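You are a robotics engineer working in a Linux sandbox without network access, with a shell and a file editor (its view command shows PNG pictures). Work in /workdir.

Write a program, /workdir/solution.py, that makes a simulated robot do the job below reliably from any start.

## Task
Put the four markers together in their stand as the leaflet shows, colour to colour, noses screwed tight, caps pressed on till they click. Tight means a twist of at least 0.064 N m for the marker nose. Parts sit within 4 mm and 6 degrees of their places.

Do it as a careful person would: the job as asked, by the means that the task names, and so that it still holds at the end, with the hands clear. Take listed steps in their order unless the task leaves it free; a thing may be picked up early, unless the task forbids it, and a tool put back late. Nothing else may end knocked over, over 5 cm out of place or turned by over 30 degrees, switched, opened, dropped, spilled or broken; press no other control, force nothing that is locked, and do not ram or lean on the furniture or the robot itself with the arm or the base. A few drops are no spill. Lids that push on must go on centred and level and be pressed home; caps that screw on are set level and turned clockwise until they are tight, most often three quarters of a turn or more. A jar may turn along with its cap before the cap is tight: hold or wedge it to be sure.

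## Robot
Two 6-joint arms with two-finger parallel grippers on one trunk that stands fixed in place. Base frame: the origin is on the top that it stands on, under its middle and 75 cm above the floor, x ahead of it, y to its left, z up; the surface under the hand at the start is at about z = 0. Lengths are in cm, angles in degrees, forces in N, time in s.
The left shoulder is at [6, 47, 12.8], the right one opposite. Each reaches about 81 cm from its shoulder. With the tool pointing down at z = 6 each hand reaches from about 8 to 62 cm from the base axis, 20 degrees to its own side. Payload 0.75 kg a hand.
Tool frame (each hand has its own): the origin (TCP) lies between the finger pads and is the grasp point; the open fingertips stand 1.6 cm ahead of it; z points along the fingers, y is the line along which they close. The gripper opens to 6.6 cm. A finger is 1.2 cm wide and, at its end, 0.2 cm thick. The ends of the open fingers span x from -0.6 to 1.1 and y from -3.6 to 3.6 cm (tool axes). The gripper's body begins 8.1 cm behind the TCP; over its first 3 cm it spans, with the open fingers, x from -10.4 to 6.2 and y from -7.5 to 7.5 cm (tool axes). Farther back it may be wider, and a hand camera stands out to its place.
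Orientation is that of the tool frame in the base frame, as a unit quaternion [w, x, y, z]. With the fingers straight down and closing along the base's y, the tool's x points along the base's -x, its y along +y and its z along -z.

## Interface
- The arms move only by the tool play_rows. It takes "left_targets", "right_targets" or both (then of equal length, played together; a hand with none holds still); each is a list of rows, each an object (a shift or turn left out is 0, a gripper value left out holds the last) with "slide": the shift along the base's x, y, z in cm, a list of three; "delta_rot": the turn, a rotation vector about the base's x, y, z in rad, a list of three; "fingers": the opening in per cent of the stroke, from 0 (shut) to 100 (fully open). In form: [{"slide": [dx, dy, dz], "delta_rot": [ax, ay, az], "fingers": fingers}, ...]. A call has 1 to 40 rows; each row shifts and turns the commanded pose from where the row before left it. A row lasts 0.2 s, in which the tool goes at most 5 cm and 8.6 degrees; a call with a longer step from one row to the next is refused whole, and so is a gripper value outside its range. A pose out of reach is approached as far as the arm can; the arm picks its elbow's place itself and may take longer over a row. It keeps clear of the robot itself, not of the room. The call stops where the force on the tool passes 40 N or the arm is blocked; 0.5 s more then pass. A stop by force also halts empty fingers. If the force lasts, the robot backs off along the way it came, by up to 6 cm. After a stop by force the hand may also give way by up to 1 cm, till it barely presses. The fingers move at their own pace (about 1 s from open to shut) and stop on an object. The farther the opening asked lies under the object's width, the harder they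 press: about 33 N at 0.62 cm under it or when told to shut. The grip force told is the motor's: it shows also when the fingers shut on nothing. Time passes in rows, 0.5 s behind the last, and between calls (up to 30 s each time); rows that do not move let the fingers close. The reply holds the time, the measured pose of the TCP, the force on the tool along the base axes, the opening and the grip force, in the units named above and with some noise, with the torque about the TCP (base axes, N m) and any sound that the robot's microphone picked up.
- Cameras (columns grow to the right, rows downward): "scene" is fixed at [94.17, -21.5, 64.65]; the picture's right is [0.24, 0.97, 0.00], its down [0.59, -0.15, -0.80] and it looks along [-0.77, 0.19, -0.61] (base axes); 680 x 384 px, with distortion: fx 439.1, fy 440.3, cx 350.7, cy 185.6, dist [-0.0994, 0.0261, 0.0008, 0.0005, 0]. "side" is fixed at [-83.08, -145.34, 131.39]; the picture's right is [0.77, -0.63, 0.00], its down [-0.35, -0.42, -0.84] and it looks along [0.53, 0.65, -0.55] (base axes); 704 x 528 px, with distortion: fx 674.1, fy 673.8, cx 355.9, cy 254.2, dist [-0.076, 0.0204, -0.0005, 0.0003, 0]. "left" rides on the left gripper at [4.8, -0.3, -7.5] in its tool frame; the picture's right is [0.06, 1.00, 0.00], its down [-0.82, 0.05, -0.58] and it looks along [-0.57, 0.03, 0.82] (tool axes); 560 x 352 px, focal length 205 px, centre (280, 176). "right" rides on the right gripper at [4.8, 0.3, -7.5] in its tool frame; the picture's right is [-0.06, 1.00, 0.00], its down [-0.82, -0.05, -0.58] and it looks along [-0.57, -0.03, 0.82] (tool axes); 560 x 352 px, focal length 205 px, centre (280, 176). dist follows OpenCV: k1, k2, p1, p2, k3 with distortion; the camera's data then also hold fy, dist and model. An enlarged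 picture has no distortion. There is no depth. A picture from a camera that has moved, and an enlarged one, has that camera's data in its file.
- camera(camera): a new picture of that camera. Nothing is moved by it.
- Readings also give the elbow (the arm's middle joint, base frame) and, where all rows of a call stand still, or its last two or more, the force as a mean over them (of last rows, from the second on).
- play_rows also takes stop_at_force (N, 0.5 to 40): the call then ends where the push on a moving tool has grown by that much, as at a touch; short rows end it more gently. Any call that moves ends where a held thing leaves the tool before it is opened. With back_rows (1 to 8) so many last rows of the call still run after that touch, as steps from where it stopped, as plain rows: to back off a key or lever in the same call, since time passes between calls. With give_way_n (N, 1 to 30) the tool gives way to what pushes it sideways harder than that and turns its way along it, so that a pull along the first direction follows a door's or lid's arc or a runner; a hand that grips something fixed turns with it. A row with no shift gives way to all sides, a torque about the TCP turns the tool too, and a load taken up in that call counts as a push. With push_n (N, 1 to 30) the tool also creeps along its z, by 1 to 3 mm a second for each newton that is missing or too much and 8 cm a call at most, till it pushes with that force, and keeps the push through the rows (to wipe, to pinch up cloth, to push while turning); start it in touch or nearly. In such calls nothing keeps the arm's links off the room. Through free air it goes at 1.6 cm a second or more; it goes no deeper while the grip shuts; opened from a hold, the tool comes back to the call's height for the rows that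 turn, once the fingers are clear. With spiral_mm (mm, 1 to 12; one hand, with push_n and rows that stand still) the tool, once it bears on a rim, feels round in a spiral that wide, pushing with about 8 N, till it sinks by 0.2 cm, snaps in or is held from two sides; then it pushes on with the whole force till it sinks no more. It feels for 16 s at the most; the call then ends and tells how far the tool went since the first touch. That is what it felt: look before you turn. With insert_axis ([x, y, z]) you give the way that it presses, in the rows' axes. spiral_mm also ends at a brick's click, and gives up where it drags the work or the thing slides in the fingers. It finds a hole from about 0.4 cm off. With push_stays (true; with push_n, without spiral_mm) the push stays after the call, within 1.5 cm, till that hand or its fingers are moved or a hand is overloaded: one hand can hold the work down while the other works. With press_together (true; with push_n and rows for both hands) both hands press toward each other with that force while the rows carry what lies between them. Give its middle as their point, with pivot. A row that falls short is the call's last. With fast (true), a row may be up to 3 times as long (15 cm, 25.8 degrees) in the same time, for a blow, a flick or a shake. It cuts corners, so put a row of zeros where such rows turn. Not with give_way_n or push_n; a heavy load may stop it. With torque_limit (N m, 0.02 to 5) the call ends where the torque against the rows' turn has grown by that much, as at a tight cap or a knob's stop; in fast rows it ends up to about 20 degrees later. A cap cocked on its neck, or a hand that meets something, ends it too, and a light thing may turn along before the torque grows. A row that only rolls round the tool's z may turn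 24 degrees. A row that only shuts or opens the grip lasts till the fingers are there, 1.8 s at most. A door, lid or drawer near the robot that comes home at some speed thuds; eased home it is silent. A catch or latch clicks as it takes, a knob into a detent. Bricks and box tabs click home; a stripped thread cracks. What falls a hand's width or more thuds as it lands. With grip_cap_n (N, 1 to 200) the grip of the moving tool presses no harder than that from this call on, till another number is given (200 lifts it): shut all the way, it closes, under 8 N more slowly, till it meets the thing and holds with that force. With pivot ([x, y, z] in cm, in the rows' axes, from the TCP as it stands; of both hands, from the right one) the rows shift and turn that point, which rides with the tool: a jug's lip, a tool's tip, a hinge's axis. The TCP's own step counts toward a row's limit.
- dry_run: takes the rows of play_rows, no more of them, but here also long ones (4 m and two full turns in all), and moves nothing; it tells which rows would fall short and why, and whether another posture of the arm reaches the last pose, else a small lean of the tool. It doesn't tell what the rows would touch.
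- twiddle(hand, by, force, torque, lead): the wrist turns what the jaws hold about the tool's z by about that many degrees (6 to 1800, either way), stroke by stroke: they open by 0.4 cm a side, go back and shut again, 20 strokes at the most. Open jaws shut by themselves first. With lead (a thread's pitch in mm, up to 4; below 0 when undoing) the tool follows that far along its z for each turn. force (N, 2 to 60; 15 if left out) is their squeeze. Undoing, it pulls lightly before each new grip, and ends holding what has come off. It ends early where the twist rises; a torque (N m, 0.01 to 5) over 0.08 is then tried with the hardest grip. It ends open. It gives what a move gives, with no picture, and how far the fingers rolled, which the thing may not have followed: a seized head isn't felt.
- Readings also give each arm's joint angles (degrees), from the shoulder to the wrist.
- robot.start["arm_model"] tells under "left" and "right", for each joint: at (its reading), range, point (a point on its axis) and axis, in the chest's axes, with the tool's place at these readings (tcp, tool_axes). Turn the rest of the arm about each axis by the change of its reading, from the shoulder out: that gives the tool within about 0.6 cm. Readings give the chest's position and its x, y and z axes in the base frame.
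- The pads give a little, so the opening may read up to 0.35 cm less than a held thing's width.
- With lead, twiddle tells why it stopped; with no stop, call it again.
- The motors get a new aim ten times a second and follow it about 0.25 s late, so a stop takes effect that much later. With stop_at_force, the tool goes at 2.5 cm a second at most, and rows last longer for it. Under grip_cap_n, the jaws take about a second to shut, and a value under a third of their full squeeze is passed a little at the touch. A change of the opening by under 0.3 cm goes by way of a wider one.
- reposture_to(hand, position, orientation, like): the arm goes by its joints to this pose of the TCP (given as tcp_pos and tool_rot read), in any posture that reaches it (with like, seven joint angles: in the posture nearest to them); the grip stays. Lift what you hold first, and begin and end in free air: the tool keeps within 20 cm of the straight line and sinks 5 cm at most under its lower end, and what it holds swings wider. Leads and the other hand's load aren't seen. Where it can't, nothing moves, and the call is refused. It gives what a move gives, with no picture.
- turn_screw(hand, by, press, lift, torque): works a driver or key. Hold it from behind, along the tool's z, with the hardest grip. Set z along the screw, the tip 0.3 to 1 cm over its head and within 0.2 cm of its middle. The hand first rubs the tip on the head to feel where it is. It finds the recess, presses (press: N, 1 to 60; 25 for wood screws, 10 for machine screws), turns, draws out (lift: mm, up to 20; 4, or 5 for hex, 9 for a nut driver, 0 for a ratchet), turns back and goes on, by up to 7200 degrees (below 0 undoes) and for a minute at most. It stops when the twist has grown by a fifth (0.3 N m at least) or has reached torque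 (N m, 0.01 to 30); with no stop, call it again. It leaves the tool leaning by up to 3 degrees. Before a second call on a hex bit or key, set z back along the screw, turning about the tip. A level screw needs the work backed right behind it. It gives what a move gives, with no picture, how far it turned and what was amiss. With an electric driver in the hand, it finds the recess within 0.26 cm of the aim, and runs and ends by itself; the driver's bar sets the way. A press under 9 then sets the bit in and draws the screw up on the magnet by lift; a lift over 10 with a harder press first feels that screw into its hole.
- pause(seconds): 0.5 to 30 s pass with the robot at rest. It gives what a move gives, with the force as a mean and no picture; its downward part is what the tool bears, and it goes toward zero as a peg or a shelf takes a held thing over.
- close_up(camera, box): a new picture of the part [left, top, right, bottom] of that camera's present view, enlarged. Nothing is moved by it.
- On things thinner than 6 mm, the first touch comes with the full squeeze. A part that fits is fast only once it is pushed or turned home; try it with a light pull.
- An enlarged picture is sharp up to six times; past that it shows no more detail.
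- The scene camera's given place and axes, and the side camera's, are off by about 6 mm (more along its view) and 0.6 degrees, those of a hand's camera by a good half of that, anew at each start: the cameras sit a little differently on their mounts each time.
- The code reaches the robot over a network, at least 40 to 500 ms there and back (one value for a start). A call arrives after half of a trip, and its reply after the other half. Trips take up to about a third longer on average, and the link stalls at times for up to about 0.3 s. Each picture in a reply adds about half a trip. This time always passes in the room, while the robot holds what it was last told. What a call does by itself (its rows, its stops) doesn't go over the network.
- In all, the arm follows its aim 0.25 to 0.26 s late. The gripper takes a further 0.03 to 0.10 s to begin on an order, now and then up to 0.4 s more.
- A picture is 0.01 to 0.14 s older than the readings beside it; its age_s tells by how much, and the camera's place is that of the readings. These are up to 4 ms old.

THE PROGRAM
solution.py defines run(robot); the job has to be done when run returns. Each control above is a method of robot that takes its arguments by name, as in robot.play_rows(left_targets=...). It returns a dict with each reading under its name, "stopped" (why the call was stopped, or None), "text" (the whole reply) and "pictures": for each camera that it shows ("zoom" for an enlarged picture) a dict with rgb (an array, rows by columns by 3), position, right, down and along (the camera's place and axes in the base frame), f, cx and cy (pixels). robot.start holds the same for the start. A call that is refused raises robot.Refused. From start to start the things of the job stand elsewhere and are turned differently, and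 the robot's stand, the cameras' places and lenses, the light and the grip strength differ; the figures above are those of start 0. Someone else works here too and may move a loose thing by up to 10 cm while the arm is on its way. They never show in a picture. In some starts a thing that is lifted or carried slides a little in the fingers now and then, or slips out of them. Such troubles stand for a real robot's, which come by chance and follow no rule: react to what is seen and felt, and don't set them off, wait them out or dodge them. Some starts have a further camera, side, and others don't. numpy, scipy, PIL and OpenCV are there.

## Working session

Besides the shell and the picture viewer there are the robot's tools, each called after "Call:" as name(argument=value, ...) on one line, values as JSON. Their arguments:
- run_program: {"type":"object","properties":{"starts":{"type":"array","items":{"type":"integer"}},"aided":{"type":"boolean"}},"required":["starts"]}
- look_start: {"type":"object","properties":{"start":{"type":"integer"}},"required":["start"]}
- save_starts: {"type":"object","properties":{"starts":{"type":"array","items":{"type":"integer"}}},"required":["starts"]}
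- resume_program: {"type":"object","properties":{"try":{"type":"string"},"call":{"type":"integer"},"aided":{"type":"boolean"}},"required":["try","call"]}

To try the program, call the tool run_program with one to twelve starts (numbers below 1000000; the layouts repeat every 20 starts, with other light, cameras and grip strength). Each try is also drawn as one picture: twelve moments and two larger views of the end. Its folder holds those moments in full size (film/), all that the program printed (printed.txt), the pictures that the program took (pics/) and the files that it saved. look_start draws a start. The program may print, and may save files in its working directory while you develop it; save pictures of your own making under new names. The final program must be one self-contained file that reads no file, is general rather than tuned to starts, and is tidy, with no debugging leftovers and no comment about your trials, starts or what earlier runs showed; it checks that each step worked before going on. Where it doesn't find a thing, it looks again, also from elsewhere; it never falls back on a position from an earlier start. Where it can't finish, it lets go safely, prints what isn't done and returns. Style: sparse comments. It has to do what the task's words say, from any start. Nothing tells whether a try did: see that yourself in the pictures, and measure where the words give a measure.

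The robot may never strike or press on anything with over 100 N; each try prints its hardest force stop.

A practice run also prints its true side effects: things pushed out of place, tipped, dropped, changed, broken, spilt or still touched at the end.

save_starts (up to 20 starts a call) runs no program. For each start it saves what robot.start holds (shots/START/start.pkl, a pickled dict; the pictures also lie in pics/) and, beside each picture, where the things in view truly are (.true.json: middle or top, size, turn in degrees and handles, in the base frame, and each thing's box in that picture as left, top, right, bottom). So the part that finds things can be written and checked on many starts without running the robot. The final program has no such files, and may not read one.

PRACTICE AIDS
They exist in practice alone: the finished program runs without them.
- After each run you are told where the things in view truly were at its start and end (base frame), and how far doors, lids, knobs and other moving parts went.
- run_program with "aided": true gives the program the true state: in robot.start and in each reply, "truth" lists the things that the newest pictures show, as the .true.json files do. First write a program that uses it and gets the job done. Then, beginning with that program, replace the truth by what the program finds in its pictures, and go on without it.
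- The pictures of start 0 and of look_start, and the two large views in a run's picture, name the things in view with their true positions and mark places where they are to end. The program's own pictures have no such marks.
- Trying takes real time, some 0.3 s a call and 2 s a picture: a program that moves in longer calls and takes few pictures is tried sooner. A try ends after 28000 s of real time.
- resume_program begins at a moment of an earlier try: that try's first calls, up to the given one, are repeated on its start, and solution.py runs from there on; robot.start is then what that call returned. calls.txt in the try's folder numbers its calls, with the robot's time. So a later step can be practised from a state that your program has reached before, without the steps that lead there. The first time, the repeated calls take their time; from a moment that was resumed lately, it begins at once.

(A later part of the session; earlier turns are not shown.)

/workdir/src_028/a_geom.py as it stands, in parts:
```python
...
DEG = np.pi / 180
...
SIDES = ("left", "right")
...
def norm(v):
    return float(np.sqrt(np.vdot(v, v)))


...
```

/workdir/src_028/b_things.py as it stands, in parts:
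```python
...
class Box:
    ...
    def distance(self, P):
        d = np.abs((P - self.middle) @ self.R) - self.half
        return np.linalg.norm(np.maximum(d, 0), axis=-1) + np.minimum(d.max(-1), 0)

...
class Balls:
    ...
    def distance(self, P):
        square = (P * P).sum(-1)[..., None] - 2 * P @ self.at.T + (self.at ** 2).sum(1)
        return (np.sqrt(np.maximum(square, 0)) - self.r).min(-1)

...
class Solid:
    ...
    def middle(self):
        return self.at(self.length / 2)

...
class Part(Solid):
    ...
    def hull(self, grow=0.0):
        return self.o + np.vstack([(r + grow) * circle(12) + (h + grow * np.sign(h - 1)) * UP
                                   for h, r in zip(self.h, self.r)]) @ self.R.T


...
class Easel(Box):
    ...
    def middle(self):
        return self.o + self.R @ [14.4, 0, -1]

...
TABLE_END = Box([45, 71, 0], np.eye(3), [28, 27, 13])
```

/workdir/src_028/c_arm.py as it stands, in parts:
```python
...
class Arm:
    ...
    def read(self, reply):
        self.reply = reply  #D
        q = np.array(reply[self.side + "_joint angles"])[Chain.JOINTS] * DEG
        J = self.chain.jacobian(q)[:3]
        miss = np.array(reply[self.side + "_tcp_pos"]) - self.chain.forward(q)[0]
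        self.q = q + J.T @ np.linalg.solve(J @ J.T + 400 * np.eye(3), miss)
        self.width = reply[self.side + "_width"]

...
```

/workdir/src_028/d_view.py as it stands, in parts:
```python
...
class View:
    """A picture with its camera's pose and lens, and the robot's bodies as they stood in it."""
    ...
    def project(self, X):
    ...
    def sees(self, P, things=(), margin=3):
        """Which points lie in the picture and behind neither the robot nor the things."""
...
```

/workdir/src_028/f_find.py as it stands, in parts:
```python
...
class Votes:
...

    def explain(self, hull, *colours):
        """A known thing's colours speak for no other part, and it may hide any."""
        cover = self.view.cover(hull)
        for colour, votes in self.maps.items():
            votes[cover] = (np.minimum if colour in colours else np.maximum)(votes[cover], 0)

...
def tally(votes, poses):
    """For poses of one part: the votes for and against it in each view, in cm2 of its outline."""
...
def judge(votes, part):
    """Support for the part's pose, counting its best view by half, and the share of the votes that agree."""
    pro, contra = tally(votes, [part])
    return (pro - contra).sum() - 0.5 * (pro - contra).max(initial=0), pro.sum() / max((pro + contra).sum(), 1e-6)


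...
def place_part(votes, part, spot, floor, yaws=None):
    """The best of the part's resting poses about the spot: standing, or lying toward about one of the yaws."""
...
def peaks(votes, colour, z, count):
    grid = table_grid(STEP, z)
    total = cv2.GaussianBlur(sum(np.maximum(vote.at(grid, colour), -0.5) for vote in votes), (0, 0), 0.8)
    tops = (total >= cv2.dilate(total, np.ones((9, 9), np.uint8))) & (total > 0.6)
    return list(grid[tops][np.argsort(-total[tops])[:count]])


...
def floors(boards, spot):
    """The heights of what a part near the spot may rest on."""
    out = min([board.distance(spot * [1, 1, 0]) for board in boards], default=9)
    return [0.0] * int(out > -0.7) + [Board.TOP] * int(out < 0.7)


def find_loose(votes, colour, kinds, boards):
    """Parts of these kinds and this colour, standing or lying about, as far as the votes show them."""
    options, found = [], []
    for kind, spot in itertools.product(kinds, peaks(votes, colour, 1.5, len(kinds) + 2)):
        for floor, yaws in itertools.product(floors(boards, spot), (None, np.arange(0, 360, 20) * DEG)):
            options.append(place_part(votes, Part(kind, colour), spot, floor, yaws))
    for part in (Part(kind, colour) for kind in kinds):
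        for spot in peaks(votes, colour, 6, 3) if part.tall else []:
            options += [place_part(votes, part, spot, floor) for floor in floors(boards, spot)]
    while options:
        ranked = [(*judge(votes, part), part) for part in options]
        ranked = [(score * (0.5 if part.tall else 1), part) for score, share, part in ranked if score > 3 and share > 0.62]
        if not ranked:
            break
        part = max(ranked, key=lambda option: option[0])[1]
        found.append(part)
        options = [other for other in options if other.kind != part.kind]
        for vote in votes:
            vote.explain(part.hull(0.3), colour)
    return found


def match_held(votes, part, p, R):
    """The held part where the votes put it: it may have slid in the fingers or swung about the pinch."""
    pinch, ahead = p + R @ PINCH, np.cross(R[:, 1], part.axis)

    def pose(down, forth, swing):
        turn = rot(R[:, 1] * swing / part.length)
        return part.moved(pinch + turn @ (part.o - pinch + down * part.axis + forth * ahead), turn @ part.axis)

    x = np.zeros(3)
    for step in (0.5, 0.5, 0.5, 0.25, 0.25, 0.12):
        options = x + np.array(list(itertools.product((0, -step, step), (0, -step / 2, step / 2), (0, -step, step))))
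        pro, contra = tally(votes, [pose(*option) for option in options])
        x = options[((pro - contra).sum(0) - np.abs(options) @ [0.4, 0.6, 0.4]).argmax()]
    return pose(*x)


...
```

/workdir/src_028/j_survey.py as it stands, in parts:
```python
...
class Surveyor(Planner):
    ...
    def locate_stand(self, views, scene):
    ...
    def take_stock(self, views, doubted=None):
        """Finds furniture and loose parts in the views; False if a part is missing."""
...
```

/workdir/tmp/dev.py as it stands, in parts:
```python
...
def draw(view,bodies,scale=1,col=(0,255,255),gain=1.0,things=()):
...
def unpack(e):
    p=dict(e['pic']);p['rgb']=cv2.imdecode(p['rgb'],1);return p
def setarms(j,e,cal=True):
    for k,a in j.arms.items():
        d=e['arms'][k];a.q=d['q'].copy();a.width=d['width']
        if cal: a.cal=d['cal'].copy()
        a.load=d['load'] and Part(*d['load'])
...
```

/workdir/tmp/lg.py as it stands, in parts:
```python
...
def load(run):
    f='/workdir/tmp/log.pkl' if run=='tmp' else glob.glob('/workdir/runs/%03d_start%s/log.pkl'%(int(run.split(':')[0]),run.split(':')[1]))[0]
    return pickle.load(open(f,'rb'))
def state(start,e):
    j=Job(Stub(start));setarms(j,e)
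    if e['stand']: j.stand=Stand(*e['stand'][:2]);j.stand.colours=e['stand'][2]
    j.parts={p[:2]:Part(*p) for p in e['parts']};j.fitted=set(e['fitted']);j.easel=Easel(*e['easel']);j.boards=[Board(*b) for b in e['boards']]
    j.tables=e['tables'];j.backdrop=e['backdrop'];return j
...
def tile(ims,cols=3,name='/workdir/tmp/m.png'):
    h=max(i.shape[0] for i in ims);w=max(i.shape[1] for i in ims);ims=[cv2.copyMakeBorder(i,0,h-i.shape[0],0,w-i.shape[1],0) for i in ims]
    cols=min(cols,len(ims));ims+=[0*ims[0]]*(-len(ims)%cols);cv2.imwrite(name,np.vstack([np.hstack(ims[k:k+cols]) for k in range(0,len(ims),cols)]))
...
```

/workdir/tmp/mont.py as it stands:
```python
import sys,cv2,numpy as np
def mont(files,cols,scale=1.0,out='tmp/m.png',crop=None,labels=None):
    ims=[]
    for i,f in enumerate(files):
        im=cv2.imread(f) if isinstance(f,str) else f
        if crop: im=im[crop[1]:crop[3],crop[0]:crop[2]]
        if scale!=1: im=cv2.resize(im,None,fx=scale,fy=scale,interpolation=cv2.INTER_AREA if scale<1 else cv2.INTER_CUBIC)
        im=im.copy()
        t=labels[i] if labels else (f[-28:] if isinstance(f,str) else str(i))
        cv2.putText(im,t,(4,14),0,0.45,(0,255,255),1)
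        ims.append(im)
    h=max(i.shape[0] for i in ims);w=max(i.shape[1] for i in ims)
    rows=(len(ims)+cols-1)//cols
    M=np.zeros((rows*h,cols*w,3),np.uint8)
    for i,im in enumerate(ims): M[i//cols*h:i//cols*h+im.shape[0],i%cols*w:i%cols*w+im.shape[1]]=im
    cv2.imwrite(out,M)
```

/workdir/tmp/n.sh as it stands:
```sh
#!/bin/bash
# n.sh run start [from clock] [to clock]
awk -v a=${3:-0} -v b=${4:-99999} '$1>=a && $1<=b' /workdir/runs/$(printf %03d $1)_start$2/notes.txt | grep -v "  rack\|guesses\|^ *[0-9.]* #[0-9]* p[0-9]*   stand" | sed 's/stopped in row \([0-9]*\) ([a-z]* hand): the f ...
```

```bash
cd /workdir/tmp; cat > e14.py <<'E'
# replay of the first take_stock: e14.py run:start [colour]
from lg import *
import dev
def first_stock(r):
    start,log=load(r)
    k=[i for i,e in enumerate(log) if e['cam']=='scene' and i>5][0]
    j=state(start,log[k]);j.parts={};j.tables={};j.fitted=set()
    V=[]
    for e in log[:k]:
        if e['cam'] in SIDES:
            old={s:a.cal for s,a in j.arms.items()};setarms(j,e,cal=False);V.append(View(unpack(e),j.arms,e['cam']))
    setarms(j,log[k]);scene=View(unpack(log[k]),j.arms,'scene')
    return start,log,j,V,scene
if __name__=='__main__':
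    start,log,j,V,scene=first_stock(sys.argv[1]);col=sys.argv[2]
    j.locate_stand(V,scene)
    fl=dev.find_loose
    def spy(votes,colour,kinds,boards):
        if colour==col:
            for spot in peaks(votes,colour,1.5,4):
                for kind in kinds:
                    for floor,yaws in itertools.product(floors(boards,spot),(None,np.arange(0,360,20)*DEG)):
                        p=place_part(votes,Part(kind,colour),spot,floor,yaws);pro,con=tally(votes,[p])
                        print(spot,kind,floor,yaws is None,p.middle,np.round(judge(votes,p),2),(pro-con)[:,0].round(1))
            global VV;VV=[copy.deepcopy(v.maps[col]) for v in votes]
        return fl(votes,colour,kinds,boards)
    dev.find_loose=spy
    j.take_stock([scene]+V)
    P=[p for p in j.parts.values() if p.colour==col and not p.tall];print([(str(p),p.middle) for p in P])
    ims=[]
    for p in P:
      for v,m in zip([scene]+V,VV):
        if v.sees(p.middle[None],[],20)[0] and len(ims)<24:
            u=v.project(p.middle).astype(int);im=draw(v,[p],1);h=max(int(v.f[0]*6/norm(v.C-p.middle)),20)
            both=[cv2.resize(cv2.getRectSubPix(x,(2*h,2*h),tuple(map(float,u))),(160,160)) for x in(im,np.dstack([np.uint8(m+127)]*3))]
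            ims.append(np.hstack(both))
    tile(ims,5)
E
timeout 300 python3 e14.py 28:509 black 2>&1 | grep -v rack | cut -c1-220
```

```text
stand [32.44  6.88  3.7 ] -174.50414671580037 0.9808027923211169
[ 40.4 -22.    1.5] nose 0.8 True [ 40.59 -22.19   3.8 ] [25.68  0.74] [-1.3  0.   3.1  0.   0.   0.   4.   0.   5.5  0.   0.8  5.   1.3  3.9  3.5  0.   0.   2.7  0. ]
[ 40.4 -22.    1.5] nose 0.8 False [ 39.11 -22.32   1.87] [5.57 0.55] [-3.6  0.   0.4  0.   0.   0.   2.7  0.   2.2  0.  -1.8  1.  -0.   1.6  2.2  0.   0.   2.3  0. ]
[ 40.4 -22.    1.5] cap 0.8 True [ 40.53 -22.25   2.8 ] [26.    0.76] [-0.9  0.   3.1  0.   0.   0.   3.6  0.   4.9  0.   0.8  4.8  1.5  4.   3.7  0.   0.   2.9  0. ]
[ 40.4 -22.    1.5] cap 0.8 False [ 40.84 -22.87   1.98] [8.83 0.6 ] [-4.7  0.   3.8  0.   0.   0.   3.9  0.   4.7  0.  -0.   1.4 -0.4  0.8  0.2  0.   0.   1.5  0. ]
[ 52.4 -22.    1.5] nose 0.0 True [ 52.59 -22.     3.  ] [18.52  0.68] [-2.2  0.   2.7  4.6  1.3  0.   0.   0.   4.1  0.  -1.2  0.   5.2  3.3  3.2  0.   0.   0.  -0. ]
[ 52.4 -22.    1.5] nose 0.0 False [ 53.65 -22.     1.07] [7.7  0.58] [-3.4  0.   1.4  0.8 -0.3  0.   0.   0.   0.3  0.  -1.6 -0.1  4.1  4.4  4.8  0.   0.   0.  -0.3]
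[ 52.4 -22.    1.5] cap 0.0 True [ 52.46 -22.     2.  ] [22.5   0.74] [-1.7  0.   3.3  5.4  1.9  0.   0.   0.   4.9  0.  -0.8  0.   4.8  3.7  3.6  0.   0.   0.  -0. ]
[ 52.4 -22.    1.5] cap 0.0 False [ 52.96 -22.75   1.18] [6.89 0.59] [-5.1  0.   4.5  6.8  2.2  0.   0.   0.   4.8  0.  -3.6 -0.5  0.7  0.5  0.   0.   0.   0.   0. ]
[54.4 48.   1.5] nose 0.0 True [52.97 48.88  3.  ] [2.48 0.62] [ 1.3 -0.1  1.3  0.6  0.   0.   0.   0.   0.   0.   0.   0.   0.   0.   0.   0.   0.   0.   0. ]
[54.4 48.   1.5] nose 0.0 False [53.61 48.26  1.07] [5.11 0.65] [ 3.1 -0.4  1.6  2.2  0.2  0.   0.   0.   0.   0.   0.   0.   0.   0.   0.   0.   0.  -0.   0. ]
[54.4 48.   1.5] cap 0.0 True [53.77 48.88  2.  ] [1.11 0.57] [ 1.7 -0.8  0.3  0.7  0.   0.   0.   0.   0.   0.   0.   0.   0.   0.   0.   0.   0.   0.   0. ]
[54.4 48.   1.5] cap 0.0 False [54.16 49.73  1.18] [4.64 0.78] [2.2 0.1 2.  1.3 0.1 0.  0.  0.  0.  0.  0.  0.  0.  0.  0.  0.  0.  0.  0. ]
[45.2 48.   1.5] nose 0.0 True [46.45 48.69  3.  ] [3.15 0.68] [1.  1.1 0.3 1.4 0.  0.  0.  0.  0.  0.  0.  0.  0.  0.  0.  0.  0.  0.  0. ]
[45.2 48.   1.5] nose 0.0 False [47.55 48.2   1.07] [4.8  0.64] [2.3 0.7 0.6 2.4 0.  0.  0.  0.  0.  0.  0.  0.  0.  0.  0.  0.  0.  0.  0. ]
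[45.2 48.   1.5] cap 0.0 True [46.57 48.63  2.  ] [3.84 0.72] [0.8 1.6 0.6 1.6 0.  0.  0.  0.  0.  0.  0.  0.  0.  0.  0.  0.  0.  0.  0. ]
[45.2 48.   1.5] cap 0.0 False [47.27 48.53  1.18] [5.17 0.71] [1.5 1.5 0.9 2.6 0.  0.  0.  0.  0.  0.  0.  0.  0.  0.  0.  0.  0.  0.  0. ]
stock [50.37  8.12  0.7 ] [array([34.8, 25.6,  0. ]), array([ 34.4, -21.2,   0. ])] [] []
[('black cap', array([ 40.53, -22.25,   2.8 ])), ('black nose', array([ 52.59, -22.  ,   3.  ]))]
```

View /workdir/tmp/m.png

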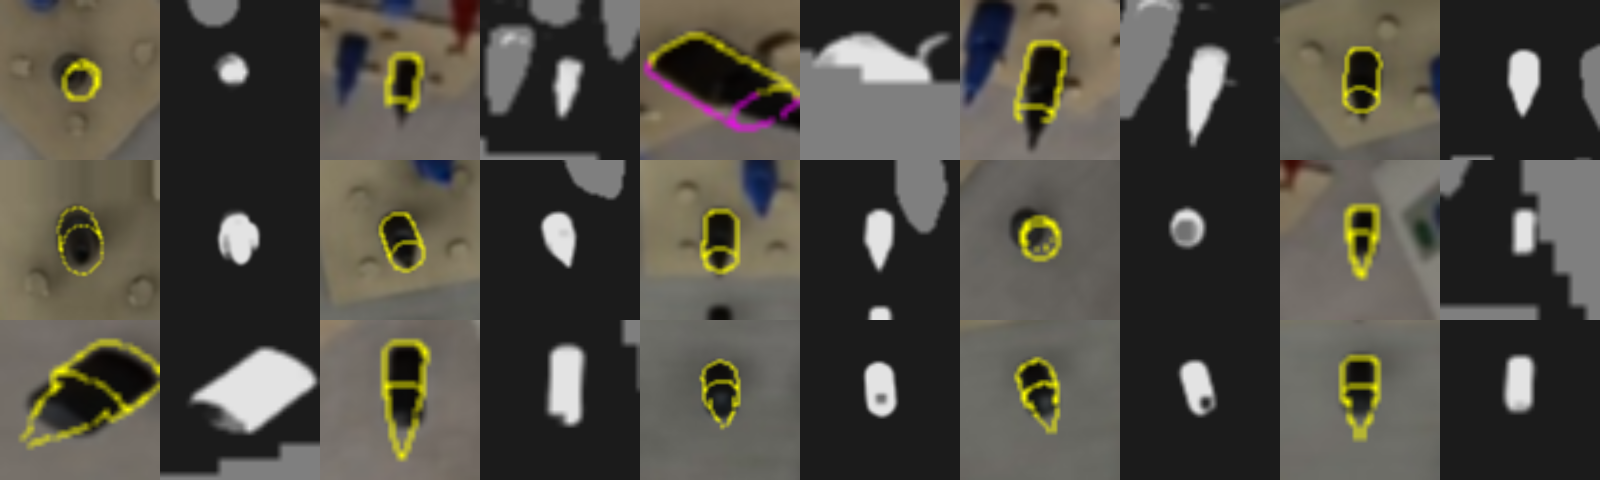

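```bash
cd /workdir; python3 - <<'E'
p='src/f_find.py';s=open(p).read()
a=s.index("def find_loose(");b=s.index("def match_held(")
s=s[:a]+'''def find_loose(votes, colour, kinds, boards):
    """Parts of these kinds and this colour, standing or lying about, as far as the votes show them."""
    options = {kind: [] for kind in kinds}
    for kind, spot in itertools.product(kinds, peaks(votes, colour, 1.5, len(kinds) + 2)):
        for floor, yaws in itertools.product(floors(boards, spot), (None, np.arange(0, 360, 20) * DEG)):
            options[kind].append(place_part(votes, Part(kind, colour), spot, floor, yaws))
    for part in (Part(kind, colour) for kind in kinds):
        for spot in peaks(votes, colour, 6, 3) if part.tall else []:
            options[part.kind] += [place_part(votes, part, spot, floor) for floor in floors(boards, spot)]

    def claim(order):
        """Each kind in turn takes the pose with the most support that is left."""
        left, total, found = [vote.only(colour) for vote in votes], 0, []
        for kind in order:
            ranked = [(*judge(left, part), part) for part in options[kind]]
            score, _, part = max((option for option in ranked if option[1] > 0.62), key=lambda option: option[0], default=(0, 0, None))
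            if score > 3:
                total += score * (0.5 if part.tall else 1)
                found.append(part)
                for vote in left:
                    vote.explain(part.hull(0.3), colour)
        return total, found

    found = max(map(claim, itertools.permutations(kinds)), key=lambda option: option[0])[1]
    for part, vote in itertools.product(found, votes):
        vote.explain(part.hull(0.3), colour)
    return found


'''+s[b:]
s=s.replace('''    def explain(self, hull, *colours):''','''    def only(self, colour):
        twin = copy.copy(self)
        twin.maps = {colour: self.maps[colour].copy()}
        return twin

    def explain(self, hull, *colours):''')
s=s.replace("& (total > 0.6)\n","& (total > 0.6) & (TABLE_END.distance(grid) > 0)\n")
open(p,'w').write(s)
E
cd tmp; ./n.sh 28 504 880 1000 | cut -c1-250 | grep -v "over\|enter\|align" | head -30; echo; ./n.sh 28 507 640 720 | cut -c1-200 | head -40
```

```text
 882.9 #472 p95 stroke 14 1.1 42 of 45 False w 2.46 [ 0.5 -0.64 -0.19] [-8.0, 6.9, 17.6] [-0.3, 0.26, 0.26] 
 899.4 #481 p95 stroke 14 1.4 11 of 45 True w 2.40 [ 0.67 -0.47 -0.14] [-1.6, 2.1, 0.2] [-0.22, -0.26, -0.08] stopped in row 8 (left hand): the torque grew by the amount 
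 902.0 #483 p95 let go [-0.01 -0. -0. ]
 905.6 #486 p96 inspect green nose [ 0. -0.02 -0.02] [-0.09 -0.02] merit 0.81 agree 0.94
 905.6 #486 p96 pick blue nose [ 19.9 -19.1 1.07] right lean 90 spin 0
 912.0 #488 p97 sight blue nose [ 0.17 -0.27 -0.29] [ 0.88 -0.35 -0.31] share 0.23 agree 0.84 [0.21 0.21 0.16 0.23 0.22 0.12 0.12 0.1 0.09 0.14]
 912.0 #488 p97 TROUBLE the blue nose is not where it was
 971.2 #523 p110 stand [35.68 0.27 3.7 ] -0.3728097407007957 0.984468339307049
 971.2 #523 p110 stock [57.94 6.05 0.7 ] [array([38.4, 30.8, 0. ]), array([ 39.2, -16.4, 0. ])] [] [('green barrel', [45.6, 0.8, 5.5]), ('blue barrel', [39.0, 0.9, 5.5]), ('red barrel', [32.
 971.2 #523 p110 pick blue nose [ 19.86 -19.14 1.07] right lean 110 spin 0
 984.0 #525 p111 sight blue nose [ 0.34 -0.05 -0.01] [ 0.93 -0.19 -0.31] share 0.22 agree 0.94 [0.21 0.19 0.18 0.2 0.2 0.21 0.21 0.22 0.17 0.13]
 984.0 #525 p111 TROUBLE the blue nose is not where it was

 652.5 #464 p88 stroke 14 0.8 40 of 45 True w 2.41 [ 0.44 0.66 -0.29] [-0.8, -1.2, 2.4] [0.03, -0.21, -0.04] stopped in row 23 (right hand): the torque grew by the amoun
 654.7 #466 p88 let go [-0.03 -0.01 -0. ]
 658.2 #469 p89 inspect green nose [-0.02 0.03 -0.06] [-0.25 0.01] merit 0.79 agree 0.97
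 658.2 #469 p89 pick blue nose [ 56.53 -28.21 3. ] right lean 0 spin 255
 663.9 #471 p90 sight blue nose [-0.53 -0.42 -0.35] [0. 0.01 1. ] share 0.90 agree 0.98 [0.9 0.9 0.9 0.9 0.9 0.5 0.41 0.51 0.5 0.42]
 671.4 #475 p90 at grip [0.16 0.01 0.08]
 673.8 #477 p90 insert blue nose [35.17 -7.36 10.25] spin 285
 682.2 #479 p90 ! ["left hand out of reach, approached as far as the arm can: row 24 (row 24: the arm would meet the robot's body; short by 1.1 cm and 1.0 degrees)"] None
 683.0 #480 p90 ! ["left hand out of reach, approached as far as the arm can: row 1 (row 1: the arm would meet the robot's body; short by 1.2 cm and 1.0 degrees)"] None
 683.0 #480 p90 TROUBLE the left arm was stopped: out of reach
 713.6 #500 p97 stand [34.45 -3.88 3.7 ] -88.60519235299938 0.980309423347398
 713.6 #500 p97 stock [58.98 -1.28 0.7 ] [array([39.2, 20.4, 0. ]), array([ 40. , -26.4, 0. ])] [] [('green barrel', [35.3, -13.8, 5.5]), ('blue barrel', [35.1, -7.2, 5.5]), ('red barrel', [
 713.6 #500 p97 insert blue nose [35.13 -7.16 10.25] spin 180
```

```bash
cd /workdir/tmp; ./n.sh 28 517 1100 1640 | cut -c1-165 | grep -v " over" | head -100
```

```text
1110.1 #643 p145 stroke 14 0.8 44 of 45 False w 2.36 [ 0.34 0.14 -0.11] [-2.8, -3.1, 14.0] [0.13, -0.19, 0.04] 
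1128.2 #652 p145 stroke 14 1.1 44 of 45 False w 2.36 [ 0.35 0.1 -0.47] [0.0, 1.8, 18.0] [-0.26, 0.02, 0.16] 
1146.7 #661 p145 stroke 14 1.4 44 of 45 False w 2.39 [ 0.41 0.16 -0.51] [-1.4, 1.5, 17.7] [-0.23, 0.07, 0.13] 
1164.9 #670 p145 stroke 14 1.7 44 of 45 False w 2.38 [ 0.44 0.17 -0.34] [-2.9, -1.0, 14.8] [0.0, -0.04, 0.04] 
1183.9 #679 p145 stroke 14 2.0 43 of 45 False w 2.37 [ 0.66 0.29 -0.35] [-1.9, -2.1, 5.3] [-0.17, -0.12, -0.01] stopped in row 23 (right hand): the torque grew by th
1201.9 #687 p145 stroke 14 2.3 40 of 45 True w 2.38 [ 0.72 0.28 -0.28] [-0.8, 1.0, 7.0] [-0.18, -0.13, -0.03] stopped in row 22 (right hand): the torque grew by the 
1217.7 #695 p145 stroke 14 2.3 39 of 45 True w 2.38 [ 0.57 0.14 -0.28] [-0.3, -0.2, 5.8] [-0.13, -0.03, -0.02] stopped in row 22 (right hand): the torque grew by the
1220.2 #697 p145 let go [ 0.04 -0.03 0. ]
1223.6 #700 p146 inspect red nose [-0.29 0.05 0.33] [-6.56 0.01] merit 0.78 agree 0.99
1223.6 #700 p146 TROUBLE the red nose stands 0.3 cm too high
1279.4 #734 p159 stand [29.07 -4.71 3.7 ] 159.4778519568567 0.9435426958362738
1279.4 #734 p159 stock [54.58 1.11 0.7 ] [array([39.6, 20.8, 0. ]), array([ 38.8, -26. , 0. ])] [] [('black barrel', [38.1, -8.7, 5.5]), ('red barrel', [31.9, -6.4, 
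1289.7 #736 p160 inspect red nose [-0.01 0.01 -0.07] [ 0.02 -0.19] merit 0.83 agree 0.99
1289.7 #736 p160 screw red nose right lean 0 207.42634806100074 -92.57365193899928
1292.8 #738 p161 sight red nose [-0.08 -0.11 0. ] share 0.90
1300.6 #742 p161 at grip [ 0.08 0.12 -0.06]
1315.5 #748 p161 stroke 8 0.0 300 of 300 False w 2.47 [-0.01 -0. -0.11] [0.6, -1.8, 9.0] [-0.09, -0.04, 0.05] 
1335.1 #757 p161 stroke 14 0.5 44 of 45 False w 2.42 [ 0.25 0.23 -0.54] [1.8, 0.2, 15.6] [0.05, -0.11, 0.05] 
1352.7 #766 p161 stroke 14 0.8 44 of 45 False w 2.39 [ 0.31 0.19 -0.32] [-1.2, -1.4, 15.6] [0.0, -0.08, 0.07] 
1371.9 #775 p161 stroke 14 1.1 44 of 45 False w 2.40 [ 0.49 0.18 -0.29] [-0.4, 0.8, 17.0] [-0.29, 0.08, 0.09] 
1390.2 #784 p161 stroke 14 1.4 44 of 45 False w 2.38 [ 0.55 0.21 -0.2 ] [-1.7, 0.4, 15.9] [-0.25, 0.03, 0.13] 
1408.3 #793 p161 stroke 14 1.7 44 of 45 False w 2.41 [ 0.58 0.22 -0.16] [-1.6, 1.5, 17.4] [-0.28, 0.13, 0.15] 
1427.1 #802 p161 stroke 14 2.0 43 of 45 False w 2.38 [ 0.57 0.16 -0.12] [-4.7, -0.8, 16.3] [-0.15, 0.08, 0.15] 
1446.2 #811 p161 stroke 14 2.3 38 of 45 True w 2.39 [ 0.61 0.14 -0.22] [-0.5, -1.0, 5.5] [-0.12, -0.02, -0.02] stopped in row 21 (right hand): the torque grew by the
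1463.1 #819 p161 stroke 14 2.3 44 of 45 False w 2.37 [ 0.69 0.24 -0.07] [-3.1, 1.6, 18.0] [-0.24, 0.12, 0.09] 
1466.8 #822 p161 let go [-0.01 -0.01 -0.01]
1470.9 #825 p162 inspect red nose [ 0. 0. -0.04] [ 0.02 -0.1 ] merit 0.83 agree 0.99
1470.9 #825 p162 TROUBLE the red nose is not tight
1520.1 #858 p175 stand [29.08 -4.7 3.7 ] 159.46347660496494 0.9460406447091801
1520.1 #858 p175 stock [54.56 1.08 0.7 ] [array([39.6, 20.8, 0. ]), array([ 38.8, -26. , 0. ])] [] [('black barrel', [38.1, -8.7, 5.5]), ('red barrel', [32.0, -6.4, 
1520.1 #858 p175 pick green nose [ 47.26 -10.22 3. ] right lean 0 spin 315
1533.7 #860 p176 sight green nose [-0.14 -0.02 -0.06] [-0.01 0. 1. ] share 0.86 agree 0.99 [0.83 0.81 0.83 0.84 0.81 0.83 0.81 0.83 0.86 0.81]
1542.3 #864 p176 at grip [ 0.12 -0.07 -0.23]
1544.9 #866 p176 insert green nose [19.6 -1.79 10.25] spin 150
1558.0 #871 p178 align [0.82 1. 0.8 0.94] agree 0.99 slid [-0.02 0.02 0.01] tilt [-0.39 0.45] miss [0.02 0.05 5.37] tool [ 0.01 0.13 -0.04]
1563.3 #875 p180 align [0.8 1. 0.84 0.68] agree 0.97 slid [-0.01 -0. 0.05] tilt [-0.21 -0.25] miss [ 0.08 -0.17 1.41] tool [ 0.02 0.05 -0.04]
1569.9 #879 p180 enter [0.51 1.29 1.51] STOP8 [-1.9, -4.8, -1.5]
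1571.1 #882 p182 align [0.76 1. 0.77 0. ] agree 0.95 slid [ 0. -0. -0.02] tilt [ 0.01 -0.21] miss [-0. 0.02 -0.23] tool [ 0.04 0.04 -0.08]
1573.8 #883 p182 let go [-0.03 0.01 -0.13]
1575.5 #885 p183 inspect green nose [ 0.03 -0.01 0.59] [ 0.07 -0.01] merit 0.78 agree 0.98
1575.5 #885 p183 screw green nose left lean 0 75.66567673968228 -224.33432326031772
1584.3 #888 p184 sight green nose [0.06 0.04 0. ] share 0.82
1590.4 #891 p184 at grip [ 0.13 -0.14 -0.16]
1603.3 #897 p184 stroke 8 0.0 300 of 300 False w 2.39 [-0.09 0.02 -0.27] [-1.7, 1.2, 10.8] [0.21, 0.0, 0.02] 
1619.9 #905 p184 stroke 8 0.0 300 of 300 False w 2.49 [-0.04 -0.13 -0.58] [-0.9, 3.6, 6.0] [-0.08, -0.07, 0.01] 
1637.0 #913 p184 stroke 8 0.0 299 of 300 False w 2.50 [-0.06 -0.04 -0.17] [-0.9, 4.9, 8.2] [-0.08, -0.05, 0.02] 
```

```bash
cd /workdir/tmp; ./n.sh 28 504 1000 1620 | grep -n "blue nose" | cut -c1-200; timeout 100 python3 lg.py 28:504 97 111 144 145 g2; cat e9.py | head -30
```

```text
56:1503.0 #787 p144 pick blue nose [ 18.27 -18.95 1.07] right lean 66 spin 0
57:1509.5 #789 p145 sight blue nose [ 0.04 -0.03 -0.22] [-0.95 0.03 -0.31] share 0.83 agree 1.00 [0.83 0.82 0.81 0.81 0.8 0.82 0.8 0.8 0.67 0.8 ]
59:1517.2 #793 p145 insert blue nose [38.96 0.9 10.25] spin 105
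60:1519.9 #794 p145 INJECT drop blue nose 7 25 [ 20.9 -17.2 12.59]
62:1522.8 #796 p145 TROUBLE the blue nose slipped out of the fingers
63:1543.2 #806 p146 inspect blue nose [-0.01 0.02 0.07] [-0.03 0.02] merit 0.14 agree 0.00
64:1543.2 #806 p146 TROUBLE the blue nose is not on its marker
67:1590.2 #833 p159 pick blue nose [ 20.64 -17.85 1.07] right lean 66 spin 0
68:1604.3 #835 p160 sight blue nose [ 0.05 -0.1 -0.15] [-0.91 0.29 -0.3 ] share 0.80 agree 1.00 [0.79 0.8 0.8 0.79 0.79 0.79 0.79 0.6 0.67 0.79]
70:1611.9 #839 p160 insert blue nose [39. 0.86 10.25] spin 105
# replay sight_loose against truth
from lg import *
import re
def note(*a): OUT.append(' '.join(map(str,a)))
import dev; dev.note=note
for r in sys.argv[1:]:
    start,log=load(r);L=open('/workdir/runs/%03d_start%s/notes.txt'%(int(r.split(':')[0]),r.split(':')[1])).read().split('\n')
    for l in L:
        m=re.search(r' p(\d+)  sight (\w+) (nose|cap) \[(.*?)\].*agree',l)
        if not m: continue
        i=int(m[1]);key=(m[3],m[2]);e=log[i];j=state(start,e);v=view(j,e);OUT=[]
        part=j.parts[key]
        try: seen=j.sight_loose(v,part);d=seen.middle-part.middle
        except Trouble: d=np.full(3,np.nan)
        old=np.array(m[4].split(),float)
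        if not norm(d-old)<0.06: print(r,i,re.sub(' +',' ',OUT[-1]),'OLD',old)
print('done')
```

View /workdir/tmp/m.png

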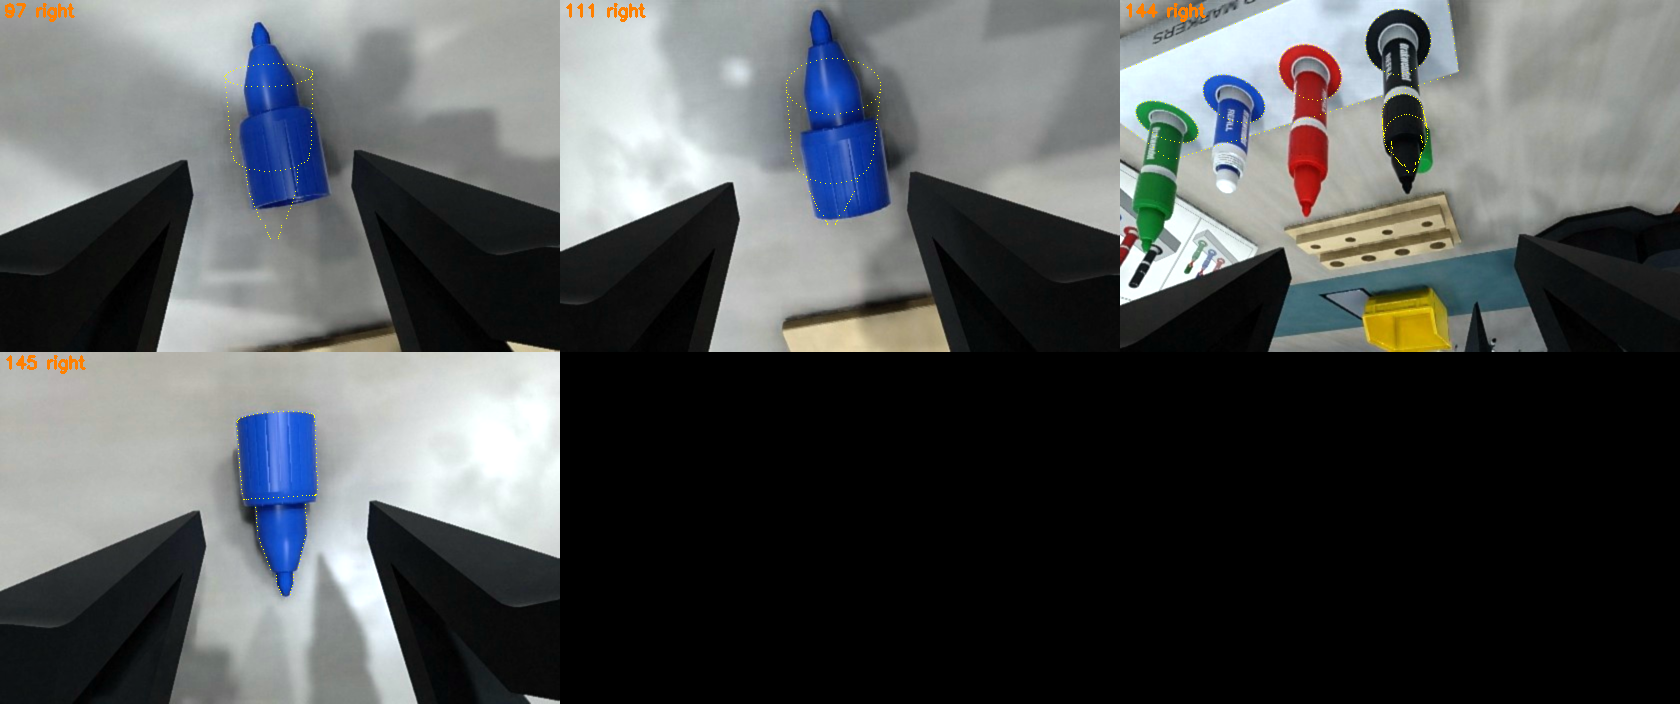

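```bash
cd /workdir/tmp; ./n.sh 28 518 405 700 | sed 's/stock .*\(.\{120\}\)$/stock ...\1/' | cut -c1-200 | head -40; ./n.sh 28 500 350 760 | grep -i "green cartridge" | cut -c1-200; grep stock ../runs/028_start5{18,00,17}/notes.txt | sed 's/.*notes.txt//; s/stock.*\(.\{100\}\)$/\1/'; timeout 100 python3 lg.py 28:518 77 91 105 28:517 47 67 28:500 147
```

```text
 409.8 #249 p62 INJECT drop green cartridge 25 31 [18.4 0.37 17.43]
 411.3 #250 p62 ! ['heard: thud'] None
 412.4 #251 p62 TROUBLE the green cartridge slipped out of the fingers
 425.9 #259 p63 inspect green cartridge [0.14 0.01 1.89] [0.73 0.04] merit 0.46 agree 0.00
 425.9 #259 p63 TROUBLE the green cartridge is not on its marker
 469.6 #286 p76 stand [26.05 1.41 3.7 ] -174.18319186896218 0.9819548872180451
 469.6 #286 p76 stock ...ay([ 28.8, -21.6, 0. ])] [] [('black barrel', [36.0, 1.8, 5.5]), ('red barrel', [29.4, 1.1, 5.5]), ('blue barrel', [22.8
 469.6 #286 p76 pick green cartridge [19.66 4.21 5.3 ] left lean 0 spin 345
 480.8 #288 p77 sight green cartridge [0.07 0.06 0.04] [-0. 0.05 1. ] share 0.44 agree 1.00 [0.14 0.14 0.44 0.44 0.14]
 486.5 #291 p77 at grip [0.11 0.04 0.05]
 487.8 #292 p77 TROUBLE the fingers did not close on the green cartridge
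 540.6 #326 p90 stand [26.05 1.43 3.7 ] -174.29341205742645 0.9809885931558935
 540.6 #326 p90 stock ...y([ 28.8, -21.6, 0. ])] [] [('black barrel', [36.0, 1.8, 5.5]), ('red barrel', [29.4, 1.2, 5.5]), ('blue barrel', [22.8,
 540.6 #326 p90 pick green cartridge [19.73 4.28 5.3 ] left lean 0 spin 165
 553.3 #328 p91 sight green cartridge [-0.25 -0.09 -0.02] [0. 0.01 1. ] share 0.20 agree 1.00 [0.18 0.09 0.12 0.2 0.11]
 553.3 #328 p91 TROUBLE the green cartridge is not where it was
 608.0 #362 p104 stand [26.05 1.42 3.7 ] -174.15691735621863 0.9824828636709825
 608.0 #362 p104 stock ...ray([ 28.8, -21.6, 0. ])] [] [('black barrel', [36.0, 1.8, 5.5]), ('red barrel', [29.4, 1.2, 5.5]), ('blue barrel', [22.
 608.0 #362 p104 pick green cartridge [19.72 4.18 5.3 ] right lean 0 spin 300
 620.5 #364 p105 sight green cartridge [-0.13 -0.27 0.02] [0. 0. 1.] share 0.20 agree 1.00 [0.19 0.05 0.05 0.18 0.2 ]
 620.5 #364 p105 TROUBLE the green cartridge is not where it was
 674.4 #398 p118 stand [26.06 1.44 3.7 ] -174.24397746789222 0.9805097451274363
 674.4 #398 p118 stock ...ray([ 29.2, -21.6, 0. ])] [] [('black barrel', [36.0, 1.8, 5.5]), ('red barrel', [29.4, 1.2, 5.5]), ('blue barrel', [22.
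 674.4 #398 p118 pick green cartridge [19.66 4.21 5.3 ] left lean 0 spin 270
 686.0 #400 p119 sight green cartridge [ 0.02 -0.05 0.02] [-0. -0. 1.] share 0.20 agree 1.00 [0.15 0.14 0.2 0.16 0.17]
 686.0 #400 p119 TROUBLE the green cartridge is not where it was
 352.7 #212 p70 insert green cartridge [27.43 -7.05 10.25] spin 285
 354.6 #213 p70 INJECT drop green cartridge 5 29 [36.04 19.88 9.38]
 356.9 #215 p70 TROUBLE the green cartridge slipped out of the fingers
 370.9 #224 p71 inspect green cartridge [-0.01 0.01 0.29] [-0.1 0.07] merit 0.45 agree 0.00
 370.9 #224 p71 TROUBLE the green cartridge is not on its marker
 413.5 #251 p84 TROUBLE no hand can take the green cartridge to the stand
 587.5 #359 p115 TROUBLE no hand can take the green cartridge to the stand
 643.3 #393 p128 TROUBLE no hand can take the green cartridge to the stand
 696.8 #426 p141 pick green cartridge [36.33 12.56 0.65] left lean 66 spin 0
 711.0 #428 p142 sight green cartridge [-0.19 -0.16 0.25] [-0.03 1. 0. ] share 0.83 agree 0.99 [0.8 0.8 0.8 0.8 0.8 0.8 0.8 0.83 0.8 0.8 ]
 719.3 #433 p142 insert green cartridge [27.5 -7.1 10.25] spin 0
 756.5 #457 p147 inspect green cartridge [ 0.05 -0. 0.38] [ 0.37 -0.01] merit 0.72 agree 0.00
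 756.5 #457 p147 TROUBLE the green cartridge stands 0.4 cm too high
:  62.1 #42 p19 .7 ] [array([28.8, 25.6,  0. ]), array([ 28.8, -21.2,   0. ])] [] [('blue cap', [18.5, -30.9, 1.2])]
: 469.6 #286 p76 ge', [29.4, 1.1, 6.4]), ('blue cartridge', [22.8, 0.5, 6.4]), ('green cartridge', [19.7, 4.2, 5.3])]
: 540.6 #326 p90 ge', [29.4, 1.2, 6.4]), ('blue cartridge', [22.8, 0.5, 6.4]), ('green cartridge', [19.7, 4.3, 5.3])]
: 608.0 #362 p104 ge', [29.4, 1.2, 6.4]), ('blue cartridge', [22.8, 0.5, 6.4]), ('green cartridge', [19.7, 4.2, 5.3])]
: 674.4 #398 p118 artridge', [19.7, 4.2, 5.3]), ('black cap', [35.8, -23.1, 2.8]), ('black nose', [13.4, -20.7, 3.0])]
: 738.9 #434 p132 artridge', [19.7, 4.3, 5.3]), ('black cap', [35.9, -22.9, 2.8]), ('black nose', [13.5, -20.8, 3.0])]
:1326.1 #733 p167 'black nose', [36.0, 1.8, 12.4]), ('red nose', [29.4, 1.1, 12.5]), ('blue nose', [38.6, 11.9, 3.0])]
: 143.1 #95 p45 7 ] [array([33.6, 25.2,  0. ]), array([ 33.6, -21.6,   0. ])] [] [('green cap', [47.9, -19.7, 1.2])]
: 413.5 #251 p84  [24.9, 21.8, 6.1]), ('black cartridge', [30.7, 21.8, 6.1]), ('green cartridge', [36.3, 11.1, 0.7])]
: 467.8 #284 p97  [24.9, 21.8, 6.1]), ('black cartridge', [30.7, 21.8, 6.1]), ('green cartridge', [36.3, 11.1, 0.7])]
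: 643.3 #393 p128 , [28.4, 6.1, 6.4]), ('black cartridge', [28.8, 12.7, 6.4]), ('green cartridge', [36.3, 11.1, 0.7])]
: 696.8 #426 p141 , [28.4, 6.1, 6.4]), ('black cartridge', [28.8, 12.7, 6.4]), ('green cartridge', [36.3, 12.6, 0.7])]
: 814.7 #492 p160 , [28.4, 6.1, 6.4]), ('black cartridge', [28.8, 12.7, 6.4]), ('green cartridge', [27.5, -7.1, 6.4])]
:1486.5 #860 p211 black nose', [28.8, 12.6, 12.4]), ('blue cap', [27.9, -0.5, 14.2]), ('red cap', [43.4, -36.1, 1.2])]
:  60.7 #42 p19 .7 ] [array([39.6, 20.4,  0. ]), array([ 38.8, -26. ,   0. ])] [] [('blue cap', [53.0, -24.7, 1.2])]
: 236.7 #145 p46 ge', [36.7, 17.0, 6.1]), ('green cartridge', [42.5, 17.0, 6.1]), ('blue barrel', [42.5, 24.0, 5.6])]
: 301.0 #181 p60 ge', [36.7, 17.0, 6.1]), ('green cartridge', [42.5, 17.0, 6.1]), ('blue barrel', [42.5, 24.0, 5.6])]
: 421.0 #252 p80 ge', [30.9, 17.0, 6.1]), ('blue barrel', [42.5, 24.0, 5.6]), ('green cartridge', [42.5, 17.0, 6.1])]
: 480.4 #288 p94 ge', [30.9, 17.0, 6.1]), ('blue barrel', [42.5, 24.0, 5.6]), ('green cartridge', [42.5, 17.0, 6.1])]
: 540.2 #324 p108 ge', [36.7, 17.0, 6.1]), ('blue barrel', [42.5, 24.0, 5.6]), ('green cartridge', [42.5, 17.0, 6.1])]
:1279.4 #734 p159 se', [31.6, -6.4, 12.7]), ('blue cartridge', [30.9, 17.0, 6.1]), ('blue barrel', [42.5, 24.0, 5.6])]
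:1520.1 #858 p175 se', [32.0, -6.4, 12.4]), ('blue cartridge', [30.8, 17.0, 6.1]), ('blue barrel', [42.6, 23.6, 5.6])]
```

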